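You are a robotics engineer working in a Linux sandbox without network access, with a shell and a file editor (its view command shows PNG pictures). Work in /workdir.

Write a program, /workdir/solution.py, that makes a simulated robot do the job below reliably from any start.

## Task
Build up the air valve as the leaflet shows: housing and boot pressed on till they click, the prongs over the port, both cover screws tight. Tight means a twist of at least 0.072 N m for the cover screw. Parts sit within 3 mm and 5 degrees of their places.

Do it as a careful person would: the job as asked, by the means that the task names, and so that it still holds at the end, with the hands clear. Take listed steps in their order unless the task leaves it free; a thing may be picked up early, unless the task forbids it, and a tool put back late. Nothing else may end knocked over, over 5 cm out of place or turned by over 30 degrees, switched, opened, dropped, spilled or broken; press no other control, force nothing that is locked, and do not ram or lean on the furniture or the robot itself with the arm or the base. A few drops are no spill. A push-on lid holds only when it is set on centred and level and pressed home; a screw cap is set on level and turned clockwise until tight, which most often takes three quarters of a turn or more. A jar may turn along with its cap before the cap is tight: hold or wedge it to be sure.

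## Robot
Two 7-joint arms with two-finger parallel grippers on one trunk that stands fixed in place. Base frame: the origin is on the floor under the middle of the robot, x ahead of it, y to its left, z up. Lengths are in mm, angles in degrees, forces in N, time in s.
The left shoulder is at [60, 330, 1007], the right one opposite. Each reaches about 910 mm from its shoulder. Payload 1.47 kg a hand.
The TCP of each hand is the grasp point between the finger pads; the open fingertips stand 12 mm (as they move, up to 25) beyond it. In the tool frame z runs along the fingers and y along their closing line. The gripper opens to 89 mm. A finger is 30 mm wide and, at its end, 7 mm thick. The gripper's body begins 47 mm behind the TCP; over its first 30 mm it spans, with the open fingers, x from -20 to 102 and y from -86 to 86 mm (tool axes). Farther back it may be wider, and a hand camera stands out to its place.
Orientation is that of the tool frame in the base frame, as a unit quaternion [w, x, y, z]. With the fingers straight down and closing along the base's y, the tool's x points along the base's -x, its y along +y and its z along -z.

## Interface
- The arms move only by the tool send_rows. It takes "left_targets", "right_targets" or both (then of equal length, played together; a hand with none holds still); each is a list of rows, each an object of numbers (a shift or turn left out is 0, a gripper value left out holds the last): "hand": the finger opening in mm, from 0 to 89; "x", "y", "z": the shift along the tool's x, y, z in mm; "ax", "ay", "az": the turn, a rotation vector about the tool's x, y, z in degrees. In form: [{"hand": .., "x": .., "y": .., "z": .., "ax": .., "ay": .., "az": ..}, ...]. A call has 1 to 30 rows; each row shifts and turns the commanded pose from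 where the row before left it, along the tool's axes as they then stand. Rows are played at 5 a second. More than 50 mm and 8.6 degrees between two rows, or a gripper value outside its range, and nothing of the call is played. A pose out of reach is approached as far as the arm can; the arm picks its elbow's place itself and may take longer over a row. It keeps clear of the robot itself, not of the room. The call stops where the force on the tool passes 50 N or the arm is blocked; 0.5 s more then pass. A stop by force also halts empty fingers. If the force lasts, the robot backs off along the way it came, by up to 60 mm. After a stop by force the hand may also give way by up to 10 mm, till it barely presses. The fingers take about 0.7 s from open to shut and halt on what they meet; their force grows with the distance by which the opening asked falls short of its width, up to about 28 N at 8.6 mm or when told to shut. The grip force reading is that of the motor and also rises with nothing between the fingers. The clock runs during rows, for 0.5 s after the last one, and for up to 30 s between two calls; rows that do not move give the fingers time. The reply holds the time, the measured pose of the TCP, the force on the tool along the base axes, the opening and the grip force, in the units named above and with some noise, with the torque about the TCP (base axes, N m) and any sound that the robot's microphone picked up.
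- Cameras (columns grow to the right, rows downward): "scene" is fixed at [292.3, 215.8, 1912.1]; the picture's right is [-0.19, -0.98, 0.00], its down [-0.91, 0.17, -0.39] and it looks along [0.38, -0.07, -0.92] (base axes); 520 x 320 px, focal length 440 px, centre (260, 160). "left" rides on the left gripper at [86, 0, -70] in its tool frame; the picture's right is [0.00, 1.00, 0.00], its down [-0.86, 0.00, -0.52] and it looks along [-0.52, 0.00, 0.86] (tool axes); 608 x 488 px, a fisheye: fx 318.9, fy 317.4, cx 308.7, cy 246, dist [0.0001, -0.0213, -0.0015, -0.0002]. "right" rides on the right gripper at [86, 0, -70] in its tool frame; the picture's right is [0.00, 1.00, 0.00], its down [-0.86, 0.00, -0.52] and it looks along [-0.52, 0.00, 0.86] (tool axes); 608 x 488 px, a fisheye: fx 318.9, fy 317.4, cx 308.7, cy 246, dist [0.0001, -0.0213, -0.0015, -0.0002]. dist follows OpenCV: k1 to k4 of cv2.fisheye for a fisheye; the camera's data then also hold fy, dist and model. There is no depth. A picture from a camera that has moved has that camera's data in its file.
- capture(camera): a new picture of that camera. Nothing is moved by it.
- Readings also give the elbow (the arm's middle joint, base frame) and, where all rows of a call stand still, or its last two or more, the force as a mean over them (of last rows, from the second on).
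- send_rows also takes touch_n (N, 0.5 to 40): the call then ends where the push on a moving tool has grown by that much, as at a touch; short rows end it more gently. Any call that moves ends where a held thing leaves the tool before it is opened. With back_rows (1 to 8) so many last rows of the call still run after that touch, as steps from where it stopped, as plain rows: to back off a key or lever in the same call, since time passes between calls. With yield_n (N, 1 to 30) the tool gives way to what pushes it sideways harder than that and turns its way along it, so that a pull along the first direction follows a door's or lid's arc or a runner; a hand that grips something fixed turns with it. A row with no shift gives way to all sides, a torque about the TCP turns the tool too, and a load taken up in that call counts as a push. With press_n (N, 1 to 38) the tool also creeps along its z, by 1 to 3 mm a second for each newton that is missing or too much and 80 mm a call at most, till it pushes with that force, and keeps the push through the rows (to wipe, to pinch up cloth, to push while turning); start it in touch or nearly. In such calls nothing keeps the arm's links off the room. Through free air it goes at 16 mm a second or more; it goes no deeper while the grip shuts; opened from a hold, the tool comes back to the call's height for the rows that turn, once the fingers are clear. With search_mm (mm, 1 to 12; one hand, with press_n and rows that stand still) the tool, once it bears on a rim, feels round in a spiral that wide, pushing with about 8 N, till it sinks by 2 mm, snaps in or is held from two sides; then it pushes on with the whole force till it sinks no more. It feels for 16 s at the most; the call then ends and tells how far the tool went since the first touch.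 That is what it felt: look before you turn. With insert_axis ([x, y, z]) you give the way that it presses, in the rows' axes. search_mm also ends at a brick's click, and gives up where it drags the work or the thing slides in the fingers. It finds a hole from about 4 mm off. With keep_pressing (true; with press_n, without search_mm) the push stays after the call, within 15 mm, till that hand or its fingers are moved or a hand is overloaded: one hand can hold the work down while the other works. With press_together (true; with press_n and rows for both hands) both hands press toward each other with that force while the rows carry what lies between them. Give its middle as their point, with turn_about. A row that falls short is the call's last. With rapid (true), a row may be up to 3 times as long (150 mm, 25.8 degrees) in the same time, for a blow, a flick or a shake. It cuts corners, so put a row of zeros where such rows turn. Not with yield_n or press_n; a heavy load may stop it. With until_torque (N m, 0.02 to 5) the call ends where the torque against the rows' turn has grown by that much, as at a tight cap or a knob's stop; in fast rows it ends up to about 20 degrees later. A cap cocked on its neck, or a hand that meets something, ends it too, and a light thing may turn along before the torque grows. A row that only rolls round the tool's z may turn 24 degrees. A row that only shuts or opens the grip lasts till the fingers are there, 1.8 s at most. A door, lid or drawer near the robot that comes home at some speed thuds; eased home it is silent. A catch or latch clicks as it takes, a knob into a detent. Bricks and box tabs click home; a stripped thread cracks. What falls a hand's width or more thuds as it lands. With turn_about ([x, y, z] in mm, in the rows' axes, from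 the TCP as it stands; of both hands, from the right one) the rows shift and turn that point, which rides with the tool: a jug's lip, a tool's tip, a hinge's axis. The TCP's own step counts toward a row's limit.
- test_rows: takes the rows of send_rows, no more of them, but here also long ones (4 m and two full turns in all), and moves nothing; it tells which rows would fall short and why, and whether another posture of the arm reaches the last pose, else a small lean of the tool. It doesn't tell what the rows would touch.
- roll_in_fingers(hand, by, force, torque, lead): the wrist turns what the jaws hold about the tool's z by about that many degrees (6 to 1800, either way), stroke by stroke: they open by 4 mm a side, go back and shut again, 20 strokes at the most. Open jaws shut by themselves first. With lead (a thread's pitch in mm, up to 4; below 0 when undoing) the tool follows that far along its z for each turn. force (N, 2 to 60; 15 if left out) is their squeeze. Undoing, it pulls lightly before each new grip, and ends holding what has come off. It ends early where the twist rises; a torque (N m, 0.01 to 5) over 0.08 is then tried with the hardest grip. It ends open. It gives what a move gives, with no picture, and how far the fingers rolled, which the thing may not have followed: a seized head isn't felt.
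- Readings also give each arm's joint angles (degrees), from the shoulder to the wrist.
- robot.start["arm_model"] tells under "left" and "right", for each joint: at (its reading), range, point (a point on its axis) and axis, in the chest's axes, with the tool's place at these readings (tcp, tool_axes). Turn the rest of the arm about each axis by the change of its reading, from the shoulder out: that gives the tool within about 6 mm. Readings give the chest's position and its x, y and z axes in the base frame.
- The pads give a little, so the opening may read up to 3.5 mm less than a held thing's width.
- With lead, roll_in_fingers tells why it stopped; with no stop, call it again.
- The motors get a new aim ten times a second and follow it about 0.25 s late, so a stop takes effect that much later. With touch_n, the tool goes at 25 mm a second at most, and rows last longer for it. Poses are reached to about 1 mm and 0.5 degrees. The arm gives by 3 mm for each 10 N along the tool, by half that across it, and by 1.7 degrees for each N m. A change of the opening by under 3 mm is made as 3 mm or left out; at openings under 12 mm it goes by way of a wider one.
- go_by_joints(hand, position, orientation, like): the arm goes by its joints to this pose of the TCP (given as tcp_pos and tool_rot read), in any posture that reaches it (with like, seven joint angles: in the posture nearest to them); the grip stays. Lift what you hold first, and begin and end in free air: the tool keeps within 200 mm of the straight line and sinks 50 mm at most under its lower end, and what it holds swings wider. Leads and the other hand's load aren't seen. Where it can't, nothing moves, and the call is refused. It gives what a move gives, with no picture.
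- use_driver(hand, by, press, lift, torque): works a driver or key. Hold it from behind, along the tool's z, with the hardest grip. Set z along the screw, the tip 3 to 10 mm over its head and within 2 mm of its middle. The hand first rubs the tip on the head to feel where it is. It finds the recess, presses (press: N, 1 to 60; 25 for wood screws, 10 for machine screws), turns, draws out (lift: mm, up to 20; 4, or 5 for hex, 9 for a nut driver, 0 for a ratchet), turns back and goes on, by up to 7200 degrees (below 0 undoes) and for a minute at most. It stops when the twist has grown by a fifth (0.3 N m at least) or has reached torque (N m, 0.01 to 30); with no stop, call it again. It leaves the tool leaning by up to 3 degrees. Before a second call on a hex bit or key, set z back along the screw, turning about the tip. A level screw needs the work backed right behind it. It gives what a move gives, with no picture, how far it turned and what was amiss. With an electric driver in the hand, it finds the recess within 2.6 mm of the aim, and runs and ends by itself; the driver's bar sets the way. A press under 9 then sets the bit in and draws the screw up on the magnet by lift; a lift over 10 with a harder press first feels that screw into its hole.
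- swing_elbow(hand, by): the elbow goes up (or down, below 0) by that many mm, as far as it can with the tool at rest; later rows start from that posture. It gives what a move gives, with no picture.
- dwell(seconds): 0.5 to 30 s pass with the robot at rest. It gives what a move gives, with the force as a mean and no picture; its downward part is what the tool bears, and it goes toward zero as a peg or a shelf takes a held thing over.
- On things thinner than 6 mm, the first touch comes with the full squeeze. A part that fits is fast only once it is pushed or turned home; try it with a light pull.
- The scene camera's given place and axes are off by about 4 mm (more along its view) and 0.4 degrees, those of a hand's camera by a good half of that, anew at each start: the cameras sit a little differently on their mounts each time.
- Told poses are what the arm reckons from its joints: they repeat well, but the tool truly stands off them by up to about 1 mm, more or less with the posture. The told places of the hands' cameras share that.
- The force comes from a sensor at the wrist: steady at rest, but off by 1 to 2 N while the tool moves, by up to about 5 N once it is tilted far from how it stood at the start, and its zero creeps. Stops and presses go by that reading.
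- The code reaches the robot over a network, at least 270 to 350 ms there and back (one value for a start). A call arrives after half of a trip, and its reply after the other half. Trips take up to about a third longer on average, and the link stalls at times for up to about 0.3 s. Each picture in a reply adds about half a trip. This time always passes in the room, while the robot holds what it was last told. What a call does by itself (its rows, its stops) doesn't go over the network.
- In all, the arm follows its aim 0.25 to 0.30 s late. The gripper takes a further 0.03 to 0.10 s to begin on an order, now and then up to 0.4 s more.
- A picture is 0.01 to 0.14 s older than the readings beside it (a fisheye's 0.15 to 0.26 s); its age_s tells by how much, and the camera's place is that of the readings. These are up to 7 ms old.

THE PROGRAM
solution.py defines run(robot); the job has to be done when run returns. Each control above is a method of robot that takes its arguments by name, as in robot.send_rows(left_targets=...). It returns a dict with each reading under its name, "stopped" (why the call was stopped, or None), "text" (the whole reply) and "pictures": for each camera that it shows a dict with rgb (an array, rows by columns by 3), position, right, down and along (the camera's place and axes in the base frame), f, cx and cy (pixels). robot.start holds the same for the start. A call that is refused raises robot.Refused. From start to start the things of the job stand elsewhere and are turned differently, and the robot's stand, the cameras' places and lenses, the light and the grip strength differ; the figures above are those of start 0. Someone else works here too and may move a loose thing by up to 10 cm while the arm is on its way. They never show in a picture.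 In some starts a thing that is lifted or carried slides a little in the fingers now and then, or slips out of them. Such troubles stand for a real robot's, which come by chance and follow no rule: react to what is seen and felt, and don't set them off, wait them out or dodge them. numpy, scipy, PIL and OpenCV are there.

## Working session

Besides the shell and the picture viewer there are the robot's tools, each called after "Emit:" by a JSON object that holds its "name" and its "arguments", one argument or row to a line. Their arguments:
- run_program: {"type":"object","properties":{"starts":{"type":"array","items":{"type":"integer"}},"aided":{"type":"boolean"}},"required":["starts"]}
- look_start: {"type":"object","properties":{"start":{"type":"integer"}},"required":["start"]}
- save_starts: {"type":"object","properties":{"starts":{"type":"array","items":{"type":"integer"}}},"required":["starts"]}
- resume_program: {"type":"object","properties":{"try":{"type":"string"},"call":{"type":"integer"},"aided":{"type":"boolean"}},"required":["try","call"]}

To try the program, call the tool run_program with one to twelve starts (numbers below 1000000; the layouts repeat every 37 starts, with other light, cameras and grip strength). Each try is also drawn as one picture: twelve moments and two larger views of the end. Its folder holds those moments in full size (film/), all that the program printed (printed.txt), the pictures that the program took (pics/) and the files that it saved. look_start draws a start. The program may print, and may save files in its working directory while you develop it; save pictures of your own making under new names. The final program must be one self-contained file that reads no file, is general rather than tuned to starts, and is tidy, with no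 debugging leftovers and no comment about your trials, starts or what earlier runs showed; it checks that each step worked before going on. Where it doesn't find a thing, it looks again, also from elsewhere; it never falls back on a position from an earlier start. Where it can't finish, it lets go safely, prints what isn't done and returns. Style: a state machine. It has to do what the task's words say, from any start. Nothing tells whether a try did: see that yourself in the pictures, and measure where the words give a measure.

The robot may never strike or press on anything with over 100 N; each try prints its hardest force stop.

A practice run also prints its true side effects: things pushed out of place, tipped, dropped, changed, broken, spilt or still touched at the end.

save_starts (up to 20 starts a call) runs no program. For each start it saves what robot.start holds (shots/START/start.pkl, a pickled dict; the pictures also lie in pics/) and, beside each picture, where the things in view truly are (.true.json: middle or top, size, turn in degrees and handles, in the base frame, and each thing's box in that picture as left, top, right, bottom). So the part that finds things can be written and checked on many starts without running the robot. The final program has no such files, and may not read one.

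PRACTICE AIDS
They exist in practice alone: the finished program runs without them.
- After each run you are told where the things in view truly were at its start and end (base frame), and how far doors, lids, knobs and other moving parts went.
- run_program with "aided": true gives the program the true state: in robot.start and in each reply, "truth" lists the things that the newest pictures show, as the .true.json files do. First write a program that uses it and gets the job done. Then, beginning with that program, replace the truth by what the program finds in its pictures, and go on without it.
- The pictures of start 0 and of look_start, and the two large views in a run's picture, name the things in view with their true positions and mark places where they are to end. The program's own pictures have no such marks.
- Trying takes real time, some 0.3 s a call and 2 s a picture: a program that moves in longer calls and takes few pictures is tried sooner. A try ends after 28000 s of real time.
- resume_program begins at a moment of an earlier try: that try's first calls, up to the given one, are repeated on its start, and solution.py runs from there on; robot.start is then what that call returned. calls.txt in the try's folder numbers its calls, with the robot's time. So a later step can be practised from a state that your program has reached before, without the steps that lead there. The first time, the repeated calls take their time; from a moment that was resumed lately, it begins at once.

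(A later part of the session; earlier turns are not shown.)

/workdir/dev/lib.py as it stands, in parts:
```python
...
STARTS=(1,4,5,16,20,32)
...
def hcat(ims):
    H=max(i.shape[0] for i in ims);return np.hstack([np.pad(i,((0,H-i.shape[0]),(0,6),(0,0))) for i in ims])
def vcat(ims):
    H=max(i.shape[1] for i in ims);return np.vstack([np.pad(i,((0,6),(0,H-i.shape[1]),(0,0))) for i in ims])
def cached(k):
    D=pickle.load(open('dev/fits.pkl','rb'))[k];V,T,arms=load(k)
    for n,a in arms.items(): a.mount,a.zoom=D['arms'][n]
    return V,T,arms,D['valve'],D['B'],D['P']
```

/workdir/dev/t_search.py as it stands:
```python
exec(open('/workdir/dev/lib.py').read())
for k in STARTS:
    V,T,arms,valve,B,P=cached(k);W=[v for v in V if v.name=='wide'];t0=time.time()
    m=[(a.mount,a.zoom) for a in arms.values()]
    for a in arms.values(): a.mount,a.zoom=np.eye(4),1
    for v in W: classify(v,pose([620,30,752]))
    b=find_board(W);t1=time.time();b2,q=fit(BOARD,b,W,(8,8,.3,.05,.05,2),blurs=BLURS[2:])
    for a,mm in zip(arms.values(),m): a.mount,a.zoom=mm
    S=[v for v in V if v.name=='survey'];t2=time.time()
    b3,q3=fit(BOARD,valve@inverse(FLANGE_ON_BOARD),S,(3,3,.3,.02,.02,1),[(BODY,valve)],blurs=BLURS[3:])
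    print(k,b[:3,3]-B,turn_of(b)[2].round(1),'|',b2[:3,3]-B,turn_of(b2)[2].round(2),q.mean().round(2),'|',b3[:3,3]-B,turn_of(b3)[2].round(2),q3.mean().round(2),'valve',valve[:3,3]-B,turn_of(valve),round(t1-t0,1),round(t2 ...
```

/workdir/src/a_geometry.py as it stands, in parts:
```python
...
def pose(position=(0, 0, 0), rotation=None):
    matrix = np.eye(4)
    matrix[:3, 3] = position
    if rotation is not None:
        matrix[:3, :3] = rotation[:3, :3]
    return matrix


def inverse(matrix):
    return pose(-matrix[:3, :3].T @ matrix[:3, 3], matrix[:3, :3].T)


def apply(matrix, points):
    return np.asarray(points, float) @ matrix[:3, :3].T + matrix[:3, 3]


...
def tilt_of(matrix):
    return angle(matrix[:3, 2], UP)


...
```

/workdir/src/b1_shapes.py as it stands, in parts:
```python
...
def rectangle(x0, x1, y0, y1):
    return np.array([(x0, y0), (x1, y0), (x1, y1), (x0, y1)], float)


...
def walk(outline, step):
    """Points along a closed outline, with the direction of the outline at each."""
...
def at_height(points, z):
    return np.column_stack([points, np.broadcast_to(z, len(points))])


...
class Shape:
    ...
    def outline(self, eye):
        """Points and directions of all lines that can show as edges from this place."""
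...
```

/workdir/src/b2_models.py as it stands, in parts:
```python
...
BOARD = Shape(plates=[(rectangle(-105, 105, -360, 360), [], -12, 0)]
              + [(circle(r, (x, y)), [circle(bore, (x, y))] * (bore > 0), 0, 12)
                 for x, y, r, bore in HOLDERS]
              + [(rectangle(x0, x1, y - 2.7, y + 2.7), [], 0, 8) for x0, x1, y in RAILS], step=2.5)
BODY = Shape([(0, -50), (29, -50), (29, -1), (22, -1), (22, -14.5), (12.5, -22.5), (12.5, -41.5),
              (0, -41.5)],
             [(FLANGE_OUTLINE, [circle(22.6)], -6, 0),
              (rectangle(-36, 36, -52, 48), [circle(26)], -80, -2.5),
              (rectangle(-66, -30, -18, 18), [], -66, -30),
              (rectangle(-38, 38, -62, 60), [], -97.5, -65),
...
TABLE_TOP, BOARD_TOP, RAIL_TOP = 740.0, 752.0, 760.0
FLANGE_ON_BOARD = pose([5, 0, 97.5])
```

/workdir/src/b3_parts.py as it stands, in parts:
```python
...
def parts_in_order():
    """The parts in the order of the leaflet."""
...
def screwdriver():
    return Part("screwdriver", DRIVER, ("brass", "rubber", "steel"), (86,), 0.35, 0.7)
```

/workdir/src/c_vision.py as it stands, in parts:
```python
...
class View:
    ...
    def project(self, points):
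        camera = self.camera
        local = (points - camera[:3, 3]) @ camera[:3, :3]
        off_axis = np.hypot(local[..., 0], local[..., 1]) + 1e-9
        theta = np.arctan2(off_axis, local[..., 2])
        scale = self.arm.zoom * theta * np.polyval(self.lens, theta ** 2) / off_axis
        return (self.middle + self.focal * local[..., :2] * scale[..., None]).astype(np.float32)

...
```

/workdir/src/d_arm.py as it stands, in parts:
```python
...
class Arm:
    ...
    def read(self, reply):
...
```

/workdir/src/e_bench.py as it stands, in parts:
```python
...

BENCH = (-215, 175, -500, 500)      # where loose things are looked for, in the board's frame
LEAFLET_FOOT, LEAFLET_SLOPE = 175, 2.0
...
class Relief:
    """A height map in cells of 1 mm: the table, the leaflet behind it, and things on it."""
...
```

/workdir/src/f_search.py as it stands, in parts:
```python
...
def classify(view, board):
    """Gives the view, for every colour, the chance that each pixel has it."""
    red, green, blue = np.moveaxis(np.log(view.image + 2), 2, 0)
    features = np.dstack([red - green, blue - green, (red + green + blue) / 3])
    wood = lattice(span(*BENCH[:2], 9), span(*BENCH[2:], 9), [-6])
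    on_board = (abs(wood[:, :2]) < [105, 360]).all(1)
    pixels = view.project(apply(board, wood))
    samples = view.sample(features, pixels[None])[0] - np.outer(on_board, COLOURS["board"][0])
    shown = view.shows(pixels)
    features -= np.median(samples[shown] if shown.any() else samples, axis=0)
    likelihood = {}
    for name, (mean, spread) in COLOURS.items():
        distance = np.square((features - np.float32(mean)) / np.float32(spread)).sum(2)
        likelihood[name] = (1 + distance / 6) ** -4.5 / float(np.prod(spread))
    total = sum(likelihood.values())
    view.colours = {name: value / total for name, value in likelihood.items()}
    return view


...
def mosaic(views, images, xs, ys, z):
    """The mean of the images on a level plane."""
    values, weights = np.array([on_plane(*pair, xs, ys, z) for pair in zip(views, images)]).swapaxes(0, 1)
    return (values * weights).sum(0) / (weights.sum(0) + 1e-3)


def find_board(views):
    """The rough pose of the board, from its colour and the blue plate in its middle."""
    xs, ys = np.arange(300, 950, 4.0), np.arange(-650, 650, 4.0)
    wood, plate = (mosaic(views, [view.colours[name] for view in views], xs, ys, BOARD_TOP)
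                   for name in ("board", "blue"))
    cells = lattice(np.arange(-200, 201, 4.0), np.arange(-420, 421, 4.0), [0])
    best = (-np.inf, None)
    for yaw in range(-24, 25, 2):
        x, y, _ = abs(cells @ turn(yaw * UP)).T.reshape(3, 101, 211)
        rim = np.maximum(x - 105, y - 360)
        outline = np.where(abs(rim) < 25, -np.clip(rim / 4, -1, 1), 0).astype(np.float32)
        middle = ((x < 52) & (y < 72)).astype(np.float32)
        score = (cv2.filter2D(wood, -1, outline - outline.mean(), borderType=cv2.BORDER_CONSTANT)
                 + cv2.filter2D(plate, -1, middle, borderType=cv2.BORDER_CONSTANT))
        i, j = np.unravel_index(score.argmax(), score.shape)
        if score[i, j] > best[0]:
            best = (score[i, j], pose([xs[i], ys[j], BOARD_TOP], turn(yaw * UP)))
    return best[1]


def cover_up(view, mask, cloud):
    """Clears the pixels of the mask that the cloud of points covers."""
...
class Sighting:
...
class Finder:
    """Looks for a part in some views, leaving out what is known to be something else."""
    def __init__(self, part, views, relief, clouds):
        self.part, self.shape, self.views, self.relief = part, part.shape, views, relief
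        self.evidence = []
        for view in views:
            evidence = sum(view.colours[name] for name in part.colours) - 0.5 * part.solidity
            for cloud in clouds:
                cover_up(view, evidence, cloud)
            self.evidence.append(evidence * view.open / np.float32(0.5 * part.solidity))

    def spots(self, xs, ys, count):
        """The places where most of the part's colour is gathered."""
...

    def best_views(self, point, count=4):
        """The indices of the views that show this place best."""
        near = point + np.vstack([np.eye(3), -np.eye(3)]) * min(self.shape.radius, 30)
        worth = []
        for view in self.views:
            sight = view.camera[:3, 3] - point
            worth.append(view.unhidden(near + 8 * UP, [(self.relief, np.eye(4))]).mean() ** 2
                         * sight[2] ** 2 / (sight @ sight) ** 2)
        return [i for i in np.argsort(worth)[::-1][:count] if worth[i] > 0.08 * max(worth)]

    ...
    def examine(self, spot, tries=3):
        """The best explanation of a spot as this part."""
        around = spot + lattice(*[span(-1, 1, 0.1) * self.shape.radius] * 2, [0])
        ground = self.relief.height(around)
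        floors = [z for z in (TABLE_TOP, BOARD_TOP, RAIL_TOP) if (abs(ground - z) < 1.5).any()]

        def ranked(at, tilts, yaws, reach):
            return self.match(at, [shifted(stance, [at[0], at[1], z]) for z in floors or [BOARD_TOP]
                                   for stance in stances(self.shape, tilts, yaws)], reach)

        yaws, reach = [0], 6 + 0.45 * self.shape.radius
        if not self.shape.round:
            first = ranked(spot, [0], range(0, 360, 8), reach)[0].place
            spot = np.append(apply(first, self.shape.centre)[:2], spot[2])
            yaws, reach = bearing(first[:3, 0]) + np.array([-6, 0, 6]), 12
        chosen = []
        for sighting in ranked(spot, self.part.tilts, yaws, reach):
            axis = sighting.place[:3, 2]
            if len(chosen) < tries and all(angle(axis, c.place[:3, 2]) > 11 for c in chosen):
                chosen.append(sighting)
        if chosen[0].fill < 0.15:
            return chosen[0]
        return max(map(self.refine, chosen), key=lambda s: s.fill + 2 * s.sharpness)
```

```bash
cd /workdir; cat > /tmp/a.py <<'E'
exec(open('/workdir/dev/lib.py').read())
R=[]
for k in (32,1):
    V,T,arms,valve,B,P=cached(k);W=[v for v in V if v.name=='wide']
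    for v in W: classify(v,pose([620,30,752]))
    xs, ys = np.arange(300, 950, 2.0), np.arange(-650, 650, 2.0)
    M=[mosaic(W,[v.colours[n] for v in W],xs,ys,752)[::-1,::-1] for n in('board','blue','steel')]
    R+= [hcat([v.rgb[...,::-1] for v in W]+[(np.dstack([M[1],M[0],M[2]])*255).astype(np.uint8)])]
cv2.imwrite('v/a.png',vcat(R))
E
python3 /tmp/a.py
```

```text
(no output)
```

View /workdir/v/a.png

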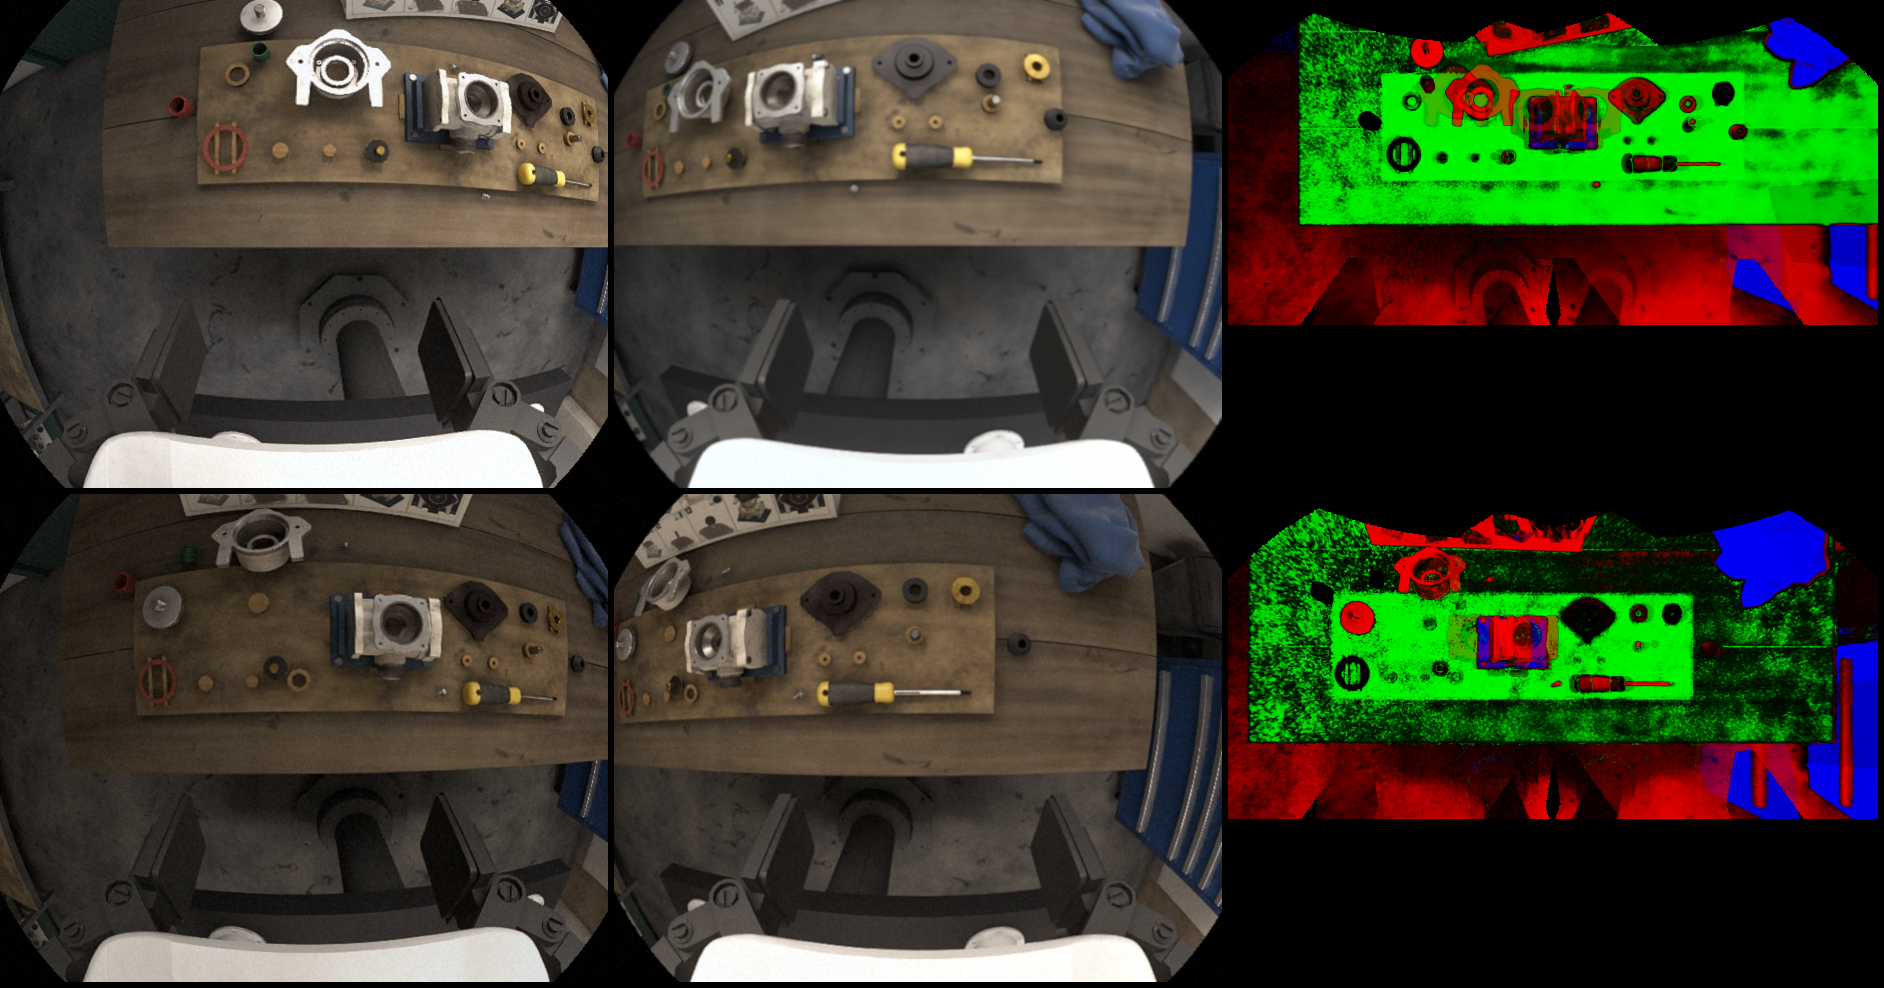

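```bash
cd /workdir; python3 - <<'E'
p='/workdir/src/f_search.py';s=open(p).read()
s=s.replace('''    view.colours = {name: value / total for name, value in likelihood.items()}
''','''    view.colours = {name: value / total for name, value in likelihood.items()}
    view.yellowness = -features[..., 1] * (view.colours["table"] + view.colours["board"])
''')
s=s.replace('''    wood, plate = (mosaic(views, [view.colours[name] for view in views], xs, ys, BOARD_TOP)
                   for name in ("board", "blue"))
''','''    wood = mosaic(views, [view.yellowness for view in views], xs, ys, BOARD_TOP) / 0.09
    plate = mosaic(views, [view.colours["blue"] for view in views], xs, ys, BOARD_TOP)
''')
s=s.replace('''        score = (cv2.filter2D(wood, -1, outline - outline.mean(), borderType=cv2.BORDER_CONSTANT)
''','''        outline[outline < 0] *= outline[outline > 0].sum() / -outline[outline < 0].sum()
        score = (cv2.filter2D(wood, -1, outline, borderType=cv2.BORDER_CONSTANT)
''')
s=s.replace('''    features -= np.median(samples[shown] if shown.any() else samples, axis=0)
''','''    samples = samples[shown] if shown.any() else samples
    miss = np.linalg.norm((samples - np.median(samples, axis=0))[:, :2], axis=1)
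    features -= np.median(samples[miss <= np.percentile(miss, 65)], axis=0)
''')
open(p,'w').write(s)
E
python3 dev/t_search.py
cat > dev/t_search2.py <<'E'
exec(open('/workdir/dev/lib.py').read())
def true_places(T,P):
    return P
for k in [int(a) for a in sys.argv[1:]] or STARTS:
    V,T,arms,valve,B,P=cached(k);S=[v for v in V if v.name in('survey','wide')]
    board=valve@inverse(FLANGE_ON_BOARD);board[2,3]=752
    for v in S: classify(v,board)
    fixed=[apply(board,BOARD.skin),apply(valve,BODY.skin)];relief=Relief(board,fixed)
    xs=board[0,3]+np.arange(*BENCH[:2],2.5);ys=board[1,3]+np.arange(*BENCH[2:],2.5)
    parts=parts_in_order()+[screwdriver()];parts=sorted(parts,key=lambda p:-p.shape.radius)
    clouds=fixed[1:];print('== start',k)
    for part in parts:
        t0=time.time();F=Finder(part,S,relief,clouds);sp=F.spots(xs,ys,4);t1=time.time()
        R=[F.examine(s) for s in sp];o=''
        for r in R:
            c=apply(r.place,part.shape.centre);t=min(T,key=lambda t:np.linalg.norm(t['centre']-c));d=np.linalg.norm(t['centre']-c)
            o+=f" | {'*' if part.name in t['name'] and d<15 else ''}{t['name'].split()[-1][:6] if d<25 else '-'} d{d:.1f} t{tilt_of(r.place):.0f}/{t.get('tilt')} f{r.fill:.2f} s{r.sharpness:.2f}"
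        print(f'{part.name:14s} {t1-t0:.1f} {time.time()-t1:.1f}',o)
        if R:
            b=max(R,key=lambda r:r.score);clouds=clouds+[apply(b.place,part.shape.skin)]
E
python3 dev/t_search2.py 1 4
```

```text
1 [-1.  2.  0.] 0.0 | [-0.86  0.52 -1.27] 0.1 0.46 | [ 0.6  -0.17 -1.59] -0.07 0.54 valve [ 5.39 -0.61 97.15] [ 0.16  0.05 -0.09] 1.5 0.3 1.2
4 [3. 2. 0.] 0.0 | [2.63 2.13 0.08] 0.11 0.51 | [ 0.43  0.22 -1.11] -0.0 0.56 valve [ 5.03 -0.17 97.72] [ 0.05 -0.12 -0.03] 1.5 0.4 1.0
5 [1. 0. 0.] 0.0 | [ 0.46  0.38 -0.05] -0.03 0.42 | [ 0.09  0.62 -1.8 ] 0.04 0.48 valve [ 4.91  0.27 97.22] [-0.08 -0.13  0.  ] 1.6 0.4 1.5
16 [-1.  4.  0.] 0.0 | [-0.66  3.92 -0.2 ] -0.27 0.48 | [-0.03  0.47 -2.59] -0.0 0.51 valve [ 5.01  0.42 97.02] [ 0.07  0.05 -0.02] 1.7 0.4 1.4
20 [-1.  0.  0.] 0.0 | [-1.31  2.21 -0.07] 0.0 0.56 | [-0.12  0.5  -2.2 ] 0.04 0.54 valve [ 4.72  0.17 96.75] [-0.02  0.04  0.05] 1.6 0.4 1.2
32 [-3. -2.  0.] 0.0 | [-0.34 -2.22 -0.45] 0.17 0.56 | [ 0.59  0.35 -1.06] 0.1 0.49 valve [ 5.17  0.36 97.6 ] [-0.09  0.03  0.14] 1.3 0.3 1.3
== start 1
screwdriver    0.5 4.2  | - d88.7 t79/23 f1.16 s1.09 | - d200.8 t87/0 f2.15 s0.36 | - d205.5 t87/0 f1.75 s0.63 | - d158.0 t89/80 f2.07 s0.46
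piston housing 0.2 16.0  | *housin d1.0 t22/23 f0.77 s1.43 | - d30.3 t24/0 f-0.11 s0.00 | - d256.1 t15/0 f0.63 s0.14 | - d245.2 t23/0 f0.42 s0.40
top cover      0.3 10.2  | *cover d2.2 t1/0 f0.53 s1.29 | - d177.7 t13/80 f-0.41 s0.00 | - d219.8 t13/80 f-0.49 s0.00 | - d184.6 t13/0 f-0.47 s0.00
valve piston   0.4 2.2  | *piston d0.8 t0/0 f1.34 s1.26 | - d241.1 t36/0 f0.63 s0.15 | - d234.1 t22/0 f0.46 s0.29 | - d190.6 t28/0 f0.58 s0.16
fibre gasket   0.2 4.7  | spring d21.6 t12/0 f-0.03 s0.00 | *gasket d1.3 t0/0 f1.64 s1.22 | *gasket d1.3 t0/0 f1.83 s1.22 | *gasket d1.3 t0/0 f1.77 s1.22
piston spring  0.2 1.9  | *spring d3.5 t1/0 f1.14 s1.48
inlet poppet   0.2 8.9  | ring d3.2 t8/0 f1.37 s0.58 | screwd d15.1 t26/0 f1.20 s0.58 | - d49.5 t23/80 f1.03 s0.43 | - d163.2 t21/0 f0.95 s0.32
plunger        0.2 2.9  | - d231.2 t84/0 f3.20 s0.29 | - d238.3 t81/0 f2.83 s0.80 | - d198.8 t93/0 f2.54 s0.18 | - d59.0 t93/0 f2.56 s0.63
dust boot      0.3 7.2  | - d170.3 t137/0 f0.92 s0.21 | - d170.6 t27/0 f0.66 s0.23 | - d164.9 t135/80 f0.75 s0.27 | - d185.0 t18/0 f0.73 s0.30
thrust ring    0.2 2.5  | *ring d0.6 t2/0 f1.39 s1.26 | - d50.0 t7/80 f0.48 s0.42 | plunge d13.6 t15/0 f-0.54 s0.00 | - d35.4 t15/0 f-0.17 s0.00
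rubber buffer  0.4 6.4  | - d158.4 t24/80 f0.80 s0.24 | - d176.1 t27/0 f0.59 s0.21 | - d183.8 t43/0 f0.79 s0.39 | - d136.9 t36/80 f0.65 s0.27
inlet spring   0.3 4.8  | *spring d1.0 t84/90 f1.44 s1.09 | - d202.6 t25/80 f-0.45 s0.00 | - d148.8 t25/80 f-0.56 s0.00 | - d153.3 t25/0 f-0.52 s0.00
cover screw    0.4 3.6  | - d216.9 t23/0 f1.37 s0.22 | - d232.0 t101/0 f1.78 s0.33 | - d61.4 t27/0 f1.21 s0.40 | - d77.6 t82/0 f1.83 s1.04
cover screw    0.3 3.0  | - d216.9 t23/0 f1.37 s0.22 | - d232.0 t101/0 f1.78 s0.33 | - d61.4 t27/0 f1.21 s0.40 | - d203.3 t26/0 f0.91 s0.81
== start 4
screwdriver    0.2 3.8  | - d199.5 t85/0 f2.08 s0.47 | - d147.9 t90/21 f1.63 s0.50 | - d221.3 t82/0 f2.27 s0.53 | - d54.4 t86/0 f0.80 s0.31
piston housing 0.2 15.6  | *housin d0.3 t1/0 f0.88 s1.51 | - d247.8 t21/0 f1.34 s0.09 | piston d23.6 t12/27 f-0.28 s0.00 | - d272.0 t9/0 f0.97 s0.25
top cover      0.3 5.1  | *cover d0.9 t1/0 f1.02 s1.16
valve piston   0.3 2.7  | - d231.3 t25/0 f1.23 s0.15 | *piston d0.7 t27/27 f0.85 s1.11 | - d193.9 t44/0 f0.89 s0.09 | - d264.0 t39/0 f0.52 s0.19
fibre gasket   0.3 4.2  | spring d21.5 t12/0 f-0.09 s0.00 | *gasket d0.7 t0/0 f1.45 s1.26 | *gasket d0.7 t0/0 f1.68 s1.27 | *gasket d0.7 t0/0 f1.71 s1.27
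piston spring  0.3 1.6  | *spring d0.6 t2/0 f1.34 s1.43
inlet poppet   0.3 9.9  | ring d4.7 t12/0 f1.37 s0.56 | - d127.5 t27/0 f1.13 s0.28 | screwd d15.5 t31/0 f1.19 s0.60 | - d99.7 t23/21 f1.08 s0.31
plunger        0.3 3.2  | - d208.1 t85/0 f4.36 s0.54 | - d191.8 t92/0 f3.27 s0.23 | - d62.8 t86/0 f2.54 s0.64 | - d260.5 t88/0 f2.66 s0.60
dust boot      0.4 7.3  | - d132.4 t21/0 f1.08 s0.22 | - d104.9 t122/21 f1.04 s0.25 | - d132.1 t41/21 f0.94 s0.25 | - d167.3 t38/0 f0.91 s0.20
thrust ring    0.4 2.4  | *ring d0.9 t1/0 f1.44 s1.17 | - d84.2 t10/0 f0.45 s0.50 | plunge d13.9 t15/0 f-0.45 s0.00 | poppet d20.4 t15/0 f-0.27 s0.00
rubber buffer  0.2 5.1  | - d104.7 t22/21 f1.07 s0.23 | - d164.2 t34/0 f0.95 s0.20 | - d132.5 t22/21 f0.98 s0.26 | - d149.1 t32/0 f0.84 s0.26
inlet spring   0.3 4.8  | *spring d1.1 t1/0 f1.26 s1.23 | - d102.7 t25/21 f-0.27 s0.00 | - d173.4 t25/0 f-0.53 s0.00 | - d112.7 t25/21 f-0.51 s0.00
cover screw    0.4 3.5  | - d211.8 t78/0 f2.51 s0.15 | - d192.6 t25/0 f1.72 s0.15 | - d52.4 t86/0 f1.88 s1.07 | - d36.5 t86/0 f1.74 s1.03
cover screw    0.3 4.4  | - d211.8 t78/0 f2.51 s0.15 | - d192.6 t25/0 f1.72 s0.15 | - d29.4 t80/0 f1.69 s0.99 | *screw d2.9 t15/21 f1.46 s1.81
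```

```bash
cd /workdir; python3 - <<'E'
p='/workdir/src/f_search.py';s=open(p).read()
s=s.replace('''    view.colours = {name: value / total for name, value in likelihood.items()}
    view.yellowness = -features[..., 1] * (view.colours["table"] + view.colours["board"])
''','''    view.colours = {name: value / total for name, value in likelihood.items()}
    view.yellowness = -features[..., 1] * (view.colours["table"] + view.colours["board"])
    border = apply(board, at_height(walk(rectangle(*BENCH), 10)[0], TABLE_TOP - BOARD_TOP))
    view.bench = cv2.fillPoly(np.zeros_like(view.open),
                              [np.round(view.project(border)).astype(np.int32)], 1) * view.open
''')
old=s[s.index('        self.evidence = []'):s.index('    def best_views')]
s=s.replace(old,'''        self.masks = [view.bench.copy() for view in views]
        for view, mask in zip(views, self.masks):
            for cloud in clouds:
                cover_up(view, mask, cloud)
        self.evidence = [mask * (sum(view.colours[name] for name in part.colours)
                                 / np.float32(0.5 * part.solidity) - 1)
                         for view, mask in zip(views, self.masks)]

    def spots(self, xs, ys, count):
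        """The places where most of the part's colours are gathered."""
        z = BOARD_TOP + min(self.shape.height / 2, 28) - 6
        size, share = 0.6 * min(self.shape.radius, 45), 1.0
        for name in self.part.colours:
            images = [view.colours[name] * mask for view, mask in zip(self.views, self.masks)]
            share *= cv2.GaussianBlur(mosaic(self.views, images, xs, ys, z), (0, 0),
                                      size / (xs[1] - xs[0])) ** (1 / len(self.part.colours))
        peaks = np.argwhere((share == ndimage.maximum_filter(share, 3)) & (share > 0.03))
        spots = []
        for i, j in sorted(peaks, key=lambda cell: -share[tuple(cell)]):
            spot = np.array([xs[i], ys[j], z])
            if all(np.linalg.norm((spot - other)[:2]) > max(10, size)
                   for other in spots + self.part.ruled_out):
                spots.append(spot)
        return spots[:count]

''')
s=s.replace("yaws, reach = [0], 6 + 0.45 * self.shape.radius","yaws, reach = [0], 5 + 0.6 * self.shape.radius")
s+='''
    def search(self, xs, ys):
        """The best sighting of the part in an area."""
        best = Sighting(None, 0.0)
        for spot in self.spots(xs, ys, 6):
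            best = max(best, self.examine(spot), key=lambda sighting: sighting.score)
            if best.fill > 0.6 and best.sharpness > 1.1:
                break
        return best
'''
open(p,'w').write(s)
p='/workdir/src/e_bench.py';s=open(p).read()
s=s.replace('BENCH = (-215, 175, -500, 500) ','BENCH = (-186, 180, -520, 520) ')
open(p,'w').write(s)
p='/workdir/src/b3_parts.py';s=open(p).read()
s=s.replace('("brass", "rubber", "steel"), (86,), 0.35, 0.7','("brass", "rubber"), (86,), 0.45, 0.6')
open(p,'w').write(s)
p='/workdir/dev/t_search2.py';s=open(p).read()
s=s.replace("parts=sorted(parts,key=lambda p:-p.shape.radius)","parts=[parts[i] for i in(13,3,8,5,2,4,0,7,1,6,12,11,9,10)]").replace("sp=F.spots(xs,ys,4)","sp=F.spots(xs,ys,4 if part.shape.radius<25 else 2)")
s=s.replace("part.name in t['name']","part.name[-6:] in t['name']")
open(p,'w').write(s)
E
export OMP_NUM_THREADS=1 OPENBLAS_NUM_THREADS=1; python3 dev/t_search2.py 1 4 5 > /tmp/o1 & python3 dev/t_search2.py 16 20 32 > /tmp/o2; wait; cat /tmp/o1 /tmp/o2
```

```text
== start 1
screwdriver    0.5 3.3  | *screwd d6.4 t84/0 f0.51 s1.30 | buffer d17.8 t79/0 f0.28 s0.44
piston housing 0.2 11.5  | - d25.6 t24/0 f-0.10 s0.00 | *housin d1.0 t22/23 f0.72 s1.43
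top cover      0.2 8.8  | *cover d2.2 t1/0 f0.54 s1.29 | - d60.4 t13/0 f-0.76 s0.00
valve piston   0.2 1.0  | *piston d0.8 t0/0 f1.35 s1.26 | - d34.5 t30/0 f-0.67 s0.00
fibre gasket   0.3 1.7  | spring d22.1 t12/0 f-0.03 s0.00 | *gasket d1.3 t0/0 f1.71 s1.23
piston spring  0.2 1.7  | *spring d3.5 t1/0 f1.12 s1.48
inlet spring   0.2 1.0  | *spring d1.0 t96/90 f1.44 s1.10
thrust ring    0.2 2.1  | *ring d0.7 t2/0 f1.39 s1.26 | - d83.6 t15/23 f-0.40 s0.00 | - d35.5 t15/0 f-0.18 s0.00 | plunge d13.7 t15/0 f-0.55 s0.00
inlet poppet   0.3 3.4  | *poppet d1.1 t2/0 f0.52 s1.30 | buffer d8.0 t3/0 f0.46 s0.81
rubber buffer  0.2 4.1  | boot d4.4 t17/0 f0.43 s0.76 | *buffer d1.6 t2/0 f0.40 s1.24 | - d83.3 t90/None f-0.52 s0.00 | - d101.9 t90/None f-0.50 s0.00
dust boot      0.2 5.4  | *boot d0.5 t1/0 f0.55 s1.18 | - d93.2 t125/None f-0.64 s0.00 | - d117.0 t90/None f-0.34 s0.00 | spring d13.2 t90/90 f-0.30 s0.00
plunger        0.3 3.6  | screw d12.1 t3/80 f0.16 s0.32 | screw d19.3 t10/80 f0.22 s0.50 | *plunge d1.6 t2/0 f0.39 s1.44 | boot d9.6 t90/0 f-0.08 s0.00
cover screw    0.3 3.6  | *screw d0.6 t81/80 f1.45 s1.14 | *screw d1.0 t81/80 f1.28 s0.98 | boot d17.7 t81/0 f-0.02 s0.00 | - d114.7 t25/0 f-0.38 s0.00
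cover screw    0.3 3.7  | *screw d1.0 t81/80 f1.28 s0.98 | boot d17.7 t81/0 f-0.02 s0.00 | - d114.7 t25/0 f-0.38 s0.00 | - d119.8 t25/0 f-0.23 s0.00
== start 4
screwdriver    0.3 3.3  | *screwd d5.7 t84/0 f0.57 s1.26 | buffer d19.0 t81/0 f0.26 s0.32
piston housing 0.2 11.9  | *housin d0.3 t1/0 f0.89 s1.51 | piston d21.6 t24/27 f-0.17 s0.00
top cover      0.2 10.1  | *cover d0.9 t1/0 f1.01 s1.16 | - d75.8 t13/0 f-0.99 s0.00
valve piston   0.2 1.8  | *piston d0.7 t27/27 f0.89 s1.11 | - d32.9 t30/21 f-0.75 s0.00
fibre gasket   0.2 1.6  | spring d24.3 t12/0 f0.13 s0.00 | *gasket d0.7 t0/0 f1.80 s1.27
piston spring  0.2 1.6  | *spring d0.6 t2/0 f1.34 s1.44
inlet spring   0.2 1.4  | *spring d1.0 t1/0 f1.26 s1.23
thrust ring    0.2 2.5  | *ring d0.9 t1/0 f1.44 s1.17 | plunge d14.2 t15/0 f-0.46 s0.00 | - d84.3 t0/27 f-0.20 s0.00 | - d78.4 t15/0 f-0.58 s0.00
inlet poppet   0.4 5.6  | *poppet d1.1 t1/0 f0.71 s1.27 | buffer d9.6 t5/0 f0.54 s0.84 | plunge d5.9 t115/0 f-0.40 s0.00
rubber buffer  0.3 5.8  | boot d2.8 t21/0 f0.62 s0.61 | *buffer d0.6 t2/0 f0.57 s1.27 | - d84.0 t90/None f-0.48 s0.00 | - d84.4 t90/None f-0.47 s0.00
dust boot      0.4 7.1  | *boot d1.0 t0/0 f0.68 s0.97 | - d83.7 t90/None f-0.63 s0.00 | - d100.9 t125/None f-0.47 s0.00 | - d117.3 t90/None f-0.33 s0.00
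plunger        0.3 3.8  | screw d10.5 t6/21 f0.58 s0.61 | screw d15.8 t0/80 f0.11 s0.00 | *plunge d1.7 t4/0 f0.34 s1.55
cover screw    0.3 4.4  | *screw d2.9 t15/21 f1.44 s1.80 | *screw d1.4 t79/80 f1.08 s1.28 | - d50.8 t180/0 f-0.55 s0.00 | - d27.0 t81/0 f-0.43 s0.00
cover screw    0.3 4.1  | *screw d1.4 t79/80 f1.08 s1.28 | - d50.8 t180/0 f-0.55 s0.00 | *screw d4.6 t25/21 f-0.02 s0.00 | - d27.0 t81/0 f-0.43 s0.00
== start 5
screwdriver    0.4 3.9  | *screwd d4.6 t88/0 f0.38 s1.30 | *screwd d4.5 t88/0 f0.41 s1.30
piston housing 0.2 14.4  | *housin d0.5 t1/0 f0.90 s1.42 | - d38.6 t29/0 f0.15 s0.15
top cover      0.3 6.5  | *cover d1.4 t13/12 f-0.19 s0.00 | - d114.1 t13/None f0.00 s0.00
valve piston   0.3 2.2  | *piston d0.2 t2/0 f1.35 s1.18 | cover d18.5 t30/12 f-0.18 s0.00
fibre gasket   0.4 2.7  | spring d19.7 t20/0 f0.20 s0.25 | *gasket d0.5 t0/0 f1.81 s1.24
piston spring  0.3 3.1  | *spring d0.7 t0/0 f1.33 s1.35 | cover d15.3 t0/12 f-0.52 s0.00
inlet spring   0.3 3.7  | *spring d1.9 t4/0 f1.26 s1.23 | - d88.8 t25/None f-0.43 s0.00
thrust ring    0.3 2.7  | *ring d0.3 t2/0 f1.41 s1.27 | plunge d14.1 t15/0 f-0.50 s0.00 | - d34.4 t15/0 f-0.33 s0.00 | spring d23.3 t15/0 f-0.49 s0.00
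inlet poppet   0.5 12.2  | *poppet d0.9 t2/0 f0.65 s1.13 | buffer d7.4 t5/0 f0.49 s0.83 | buffer d14.0 t75/0 f0.12 s0.00 | - d25.2 t115/12 f-0.05 s0.00
rubber buffer  0.3 7.4  | boot d6.4 t85/31 f0.46 s0.42 | *buffer d1.0 t0/0 f0.43 s1.10 | cover d15.1 t90/12 f-0.13 s0.00 | - d31.6 t90/12 f-0.06 s0.00
dust boot      0.4 9.0  | *boot d6.0 t122/31 f0.53 s0.58 | - d30.2 t90/12 f-0.08 s0.00 | cover d17.7 t90/12 f-0.16 s0.00 | - d87.4 t90/None f-0.65 s0.00
plunger        0.4 6.9  | - d44.0 t88/12 f1.45 s0.57 | - d43.3 t90/12 f1.32 s0.83 | screw d11.3 t96/80 f0.21 s0.43 | screw d10.4 t96/80 f0.12 s0.68
cover screw    0.3 5.3  | - d53.3 t82/12 f0.58 s0.37 | - d35.0 t69/12 f0.38 s0.38 | - d36.3 t87/12 f0.35 s0.41 | *screw d0.7 t80/80 f1.60 s1.02
cover screw    0.4 6.5  | - d53.3 t82/12 f0.58 s0.37 | - d35.0 t69/12 f0.38 s0.38 | - d36.3 t87/12 f0.35 s0.41 | *screw d0.4 t77/80 f1.39 s1.31
== start 16
screwdriver    0.5 3.4  | *screwd d6.3 t84/0 f0.41 s1.27 | buffer d8.4 t87/0 f0.34 s0.43
piston housing 0.2 10.1  | *housin d1.6 t0/0 f0.98 s1.41 | - d59.3 t5/0 f0.31 s0.22
top cover      0.2 8.0  | *cover d2.0 t1/0 f0.97 s1.05 | - d71.6 t13/30 f-0.63 s0.00
valve piston   0.2 1.4  | *piston d1.9 t2/0 f1.34 s1.10 | - d28.7 t30/80 f-0.69 s0.00
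fibre gasket   0.5 1.2  | spring d24.4 t12/90 f0.04 s0.00 | *gasket d1.5 t0/0 f1.73 s1.14
piston spring  0.2 1.3  | *spring d1.7 t92/90 f1.48 s1.35
inlet spring   0.2 1.3  | *spring d4.9 t4/0 f1.28 s1.03
thrust ring    0.2 2.6  | *ring d0.6 t1/0 f1.44 s1.20 | - d58.8 t15/0 f0.18 s0.33 | - d90.8 t0/0 f0.06 s0.00 | gasket d15.7 t0/0 f-0.15 s0.00
inlet poppet   0.3 4.9  | *poppet d0.8 t1/0 f0.62 s1.11 | buffer d8.7 t2/0 f0.61 s0.44
rubber buffer  0.3 6.9  | boot d3.9 t20/30 f0.64 s0.78 | *buffer d0.9 t1/0 f0.62 s1.23 | - d114.4 t90/None f-0.24 s0.00 | cover d24.2 t90/0 f-0.00 s0.00
dust boot      0.2 8.3  | *boot d0.5 t28/30 f0.71 s1.21 | - d111.9 t90/None f-0.37 s0.00 | cover d24.4 t90/0 f-0.00 s0.00 | - d84.1 t90/None f-0.64 s0.00
plunger        0.3 4.6  | screw d8.3 t95/80 f0.28 s0.34 | screw d15.0 t4/80 f0.56 s0.48 | *plunge d2.5 t3/0 f0.25 s1.54 | - d109.6 t90/0 f-0.20 s0.00
cover screw    0.3 4.0  | *screw d1.0 t75/80 f2.03 s1.30 | *screw d2.0 t85/80 f1.64 s0.81 | - d98.9 t180/0 f-0.22 s0.00 | - d34.5 t25/0 f0.00 s0.00
cover screw    0.2 3.7  | *screw d2.0 t85/80 f1.64 s0.81 | - d98.9 t180/0 f-0.22 s0.00 | - d34.5 t25/0 f0.00 s0.00 | - d53.6 t25/80 f-0.59 s0.00
== start 20
screwdriver    0.3 3.8  | *screwd d3.8 t87/0 f0.51 s1.39 | buffer d18.5 t82/0 f0.23 s0.29
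piston housing 0.2 14.1  | *housin d1.2 t0/0 f0.85 s1.54 | piston d16.2 t24/0 f0.00 s0.00
top cover      0.2 7.6  | *cover d1.1 t0/0 f0.80 s1.28 | - d75.0 t13/180 f-0.96 s0.00
valve piston   0.2 1.6  | *piston d1.9 t1/0 f1.25 s1.25 | - d29.7 t30/80 f-0.63 s0.00
fibre gasket   0.3 2.4  | spring d21.0 t12/90 f-0.07 s0.00 | *gasket d1.4 t0/0 f1.79 s1.30
piston spring  0.2 1.3  | *spring d1.1 t85/90 f1.45 s1.31
inlet spring   0.2 1.8  | *spring d4.0 t1/0 f1.18 s1.29
thrust ring    0.3 2.6  | *ring d0.2 t3/0 f1.30 s1.12 | plunge d13.8 t15/0 f-0.51 s0.00 | - d59.7 t0/0 f-0.21 s0.00 | - d82.5 t15/0 f-0.56 s0.00
inlet poppet   0.5 8.7  | *poppet d0.4 t2/0 f0.67 s1.24 | buffer d8.6 t4/0 f0.47 s0.85 | buffer d17.0 t75/0 f-0.05 s0.00 | plunge d6.0 t75/0 f-0.32 s0.00
rubber buffer  0.3 4.6  | boot d2.4 t16/180 f0.69 s0.73 | *buffer d1.0 t0/0 f0.54 s1.22 | - d82.1 t90/None f-0.42 s0.00 | - d119.0 t90/None f-0.10 s0.00
dust boot      0.3 5.3  | *boot d1.6 t180/180 f0.75 s1.15 | - d85.7 t90/None f-0.55 s0.00 | - d120.4 t90/None f-0.15 s0.00 | screw d13.9 t90/80 f-0.75 s0.00
plunger        0.2 3.7  | screw d15.9 t6/80 f0.32 s0.31 | screw d11.4 t79/80 f-0.01 s0.57 | *plunge d2.3 t3/0 f0.37 s1.38
cover screw    0.3 3.5  | *screw d0.7 t78/80 f1.51 s1.08 | *screw d1.0 t84/80 f1.41 s1.03 | - d127.0 t180/0 f-0.56 s0.00 | boot d14.0 t25/180 f0.00 s0.00
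cover screw    0.4 3.6  | *screw d1.0 t84/80 f1.41 s1.03 | - d127.0 t180/0 f-0.56 s0.00 | boot d14.0 t25/180 f0.00 s0.00 | - d117.6 t25/None f-0.36 s0.00
== start 32
screwdriver    0.3 3.7  | *screwd d5.9 t82/0 f0.53 s1.14 | boot d12.1 t86/0 f0.03 s0.00
piston housing 0.2 11.2  | *housin d0.5 t0/0 f0.89 s1.37 | - d36.4 t22/0 f0.34 s0.12
top cover      0.2 6.1  | *cover d1.1 t1/0 f0.56 s1.18 | - d243.7 t13/0 f0.00 s0.00
valve piston   0.3 1.2  | *piston d0.2 t1/0 f1.40 s1.28 | - d135.6 t22/0 f0.65 s0.32
fibre gasket   0.2 2.0  | - d29.0 t0/0 f-0.08 s0.00 | *gasket d0.6 t0/0 f1.74 s1.25
piston spring  0.3 1.9  | *spring d3.0 t10/0 f1.36 s1.28
inlet spring   0.3 1.8  | *spring d3.2 t3/0 f1.02 s1.31
thrust ring    0.3 2.5  | *ring d2.0 t4/0 f0.85 s1.14 | plunge d13.9 t15/0 f-0.44 s0.00 | - d79.6 t15/0 f-0.60 s0.00 | poppet d11.4 t15/0 f-0.42 s0.00
inlet poppet   0.6 8.5  | *poppet d1.8 t2/0 f0.63 s1.17 | buffer d10.5 t19/0 f0.27 s0.65 | boot d3.1 t15/0 f0.66 s0.97
rubber buffer  0.4 6.7  | boot d4.3 t98/0 f0.48 s0.49 | *buffer d0.8 t2/0 f0.41 s1.11 | - d158.4 t90/0 f0.00 s0.00 | - d86.1 t90/None f-0.49 s0.00
dust boot      0.4 8.0  | *boot d6.0 t75/0 f0.56 s0.87 | - d155.1 t90/79 f-0.00 s0.00 | - d89.9 t125/None f-0.59 s0.00 | - d117.4 t90/None f-0.32 s0.00
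plunger        0.4 6.4  | - d127.5 t83/0 f4.66 s1.16 | screw d10.8 t11/180 f0.39 s0.64 | *plunge d1.2 t1/0 f0.41 s1.41 | screw d16.4 t78/79 f0.19 s0.48
cover screw    0.4 6.3  | - d127.3 t83/79 f2.66 s0.86 | - d135.6 t4/0 f2.19 s0.34 | *screw d10.9 t9/180 f1.42 s1.72 | *screw d1.1 t78/79 f0.97 s1.03
cover screw    0.4 5.2  | - d127.3 t83/79 f2.66 s0.86 | - d135.6 t4/0 f2.19 s0.34 | *screw d1.1 t78/79 f0.97 s1.03 | plunge d14.3 t0/0 f-0.04 s0.00
```

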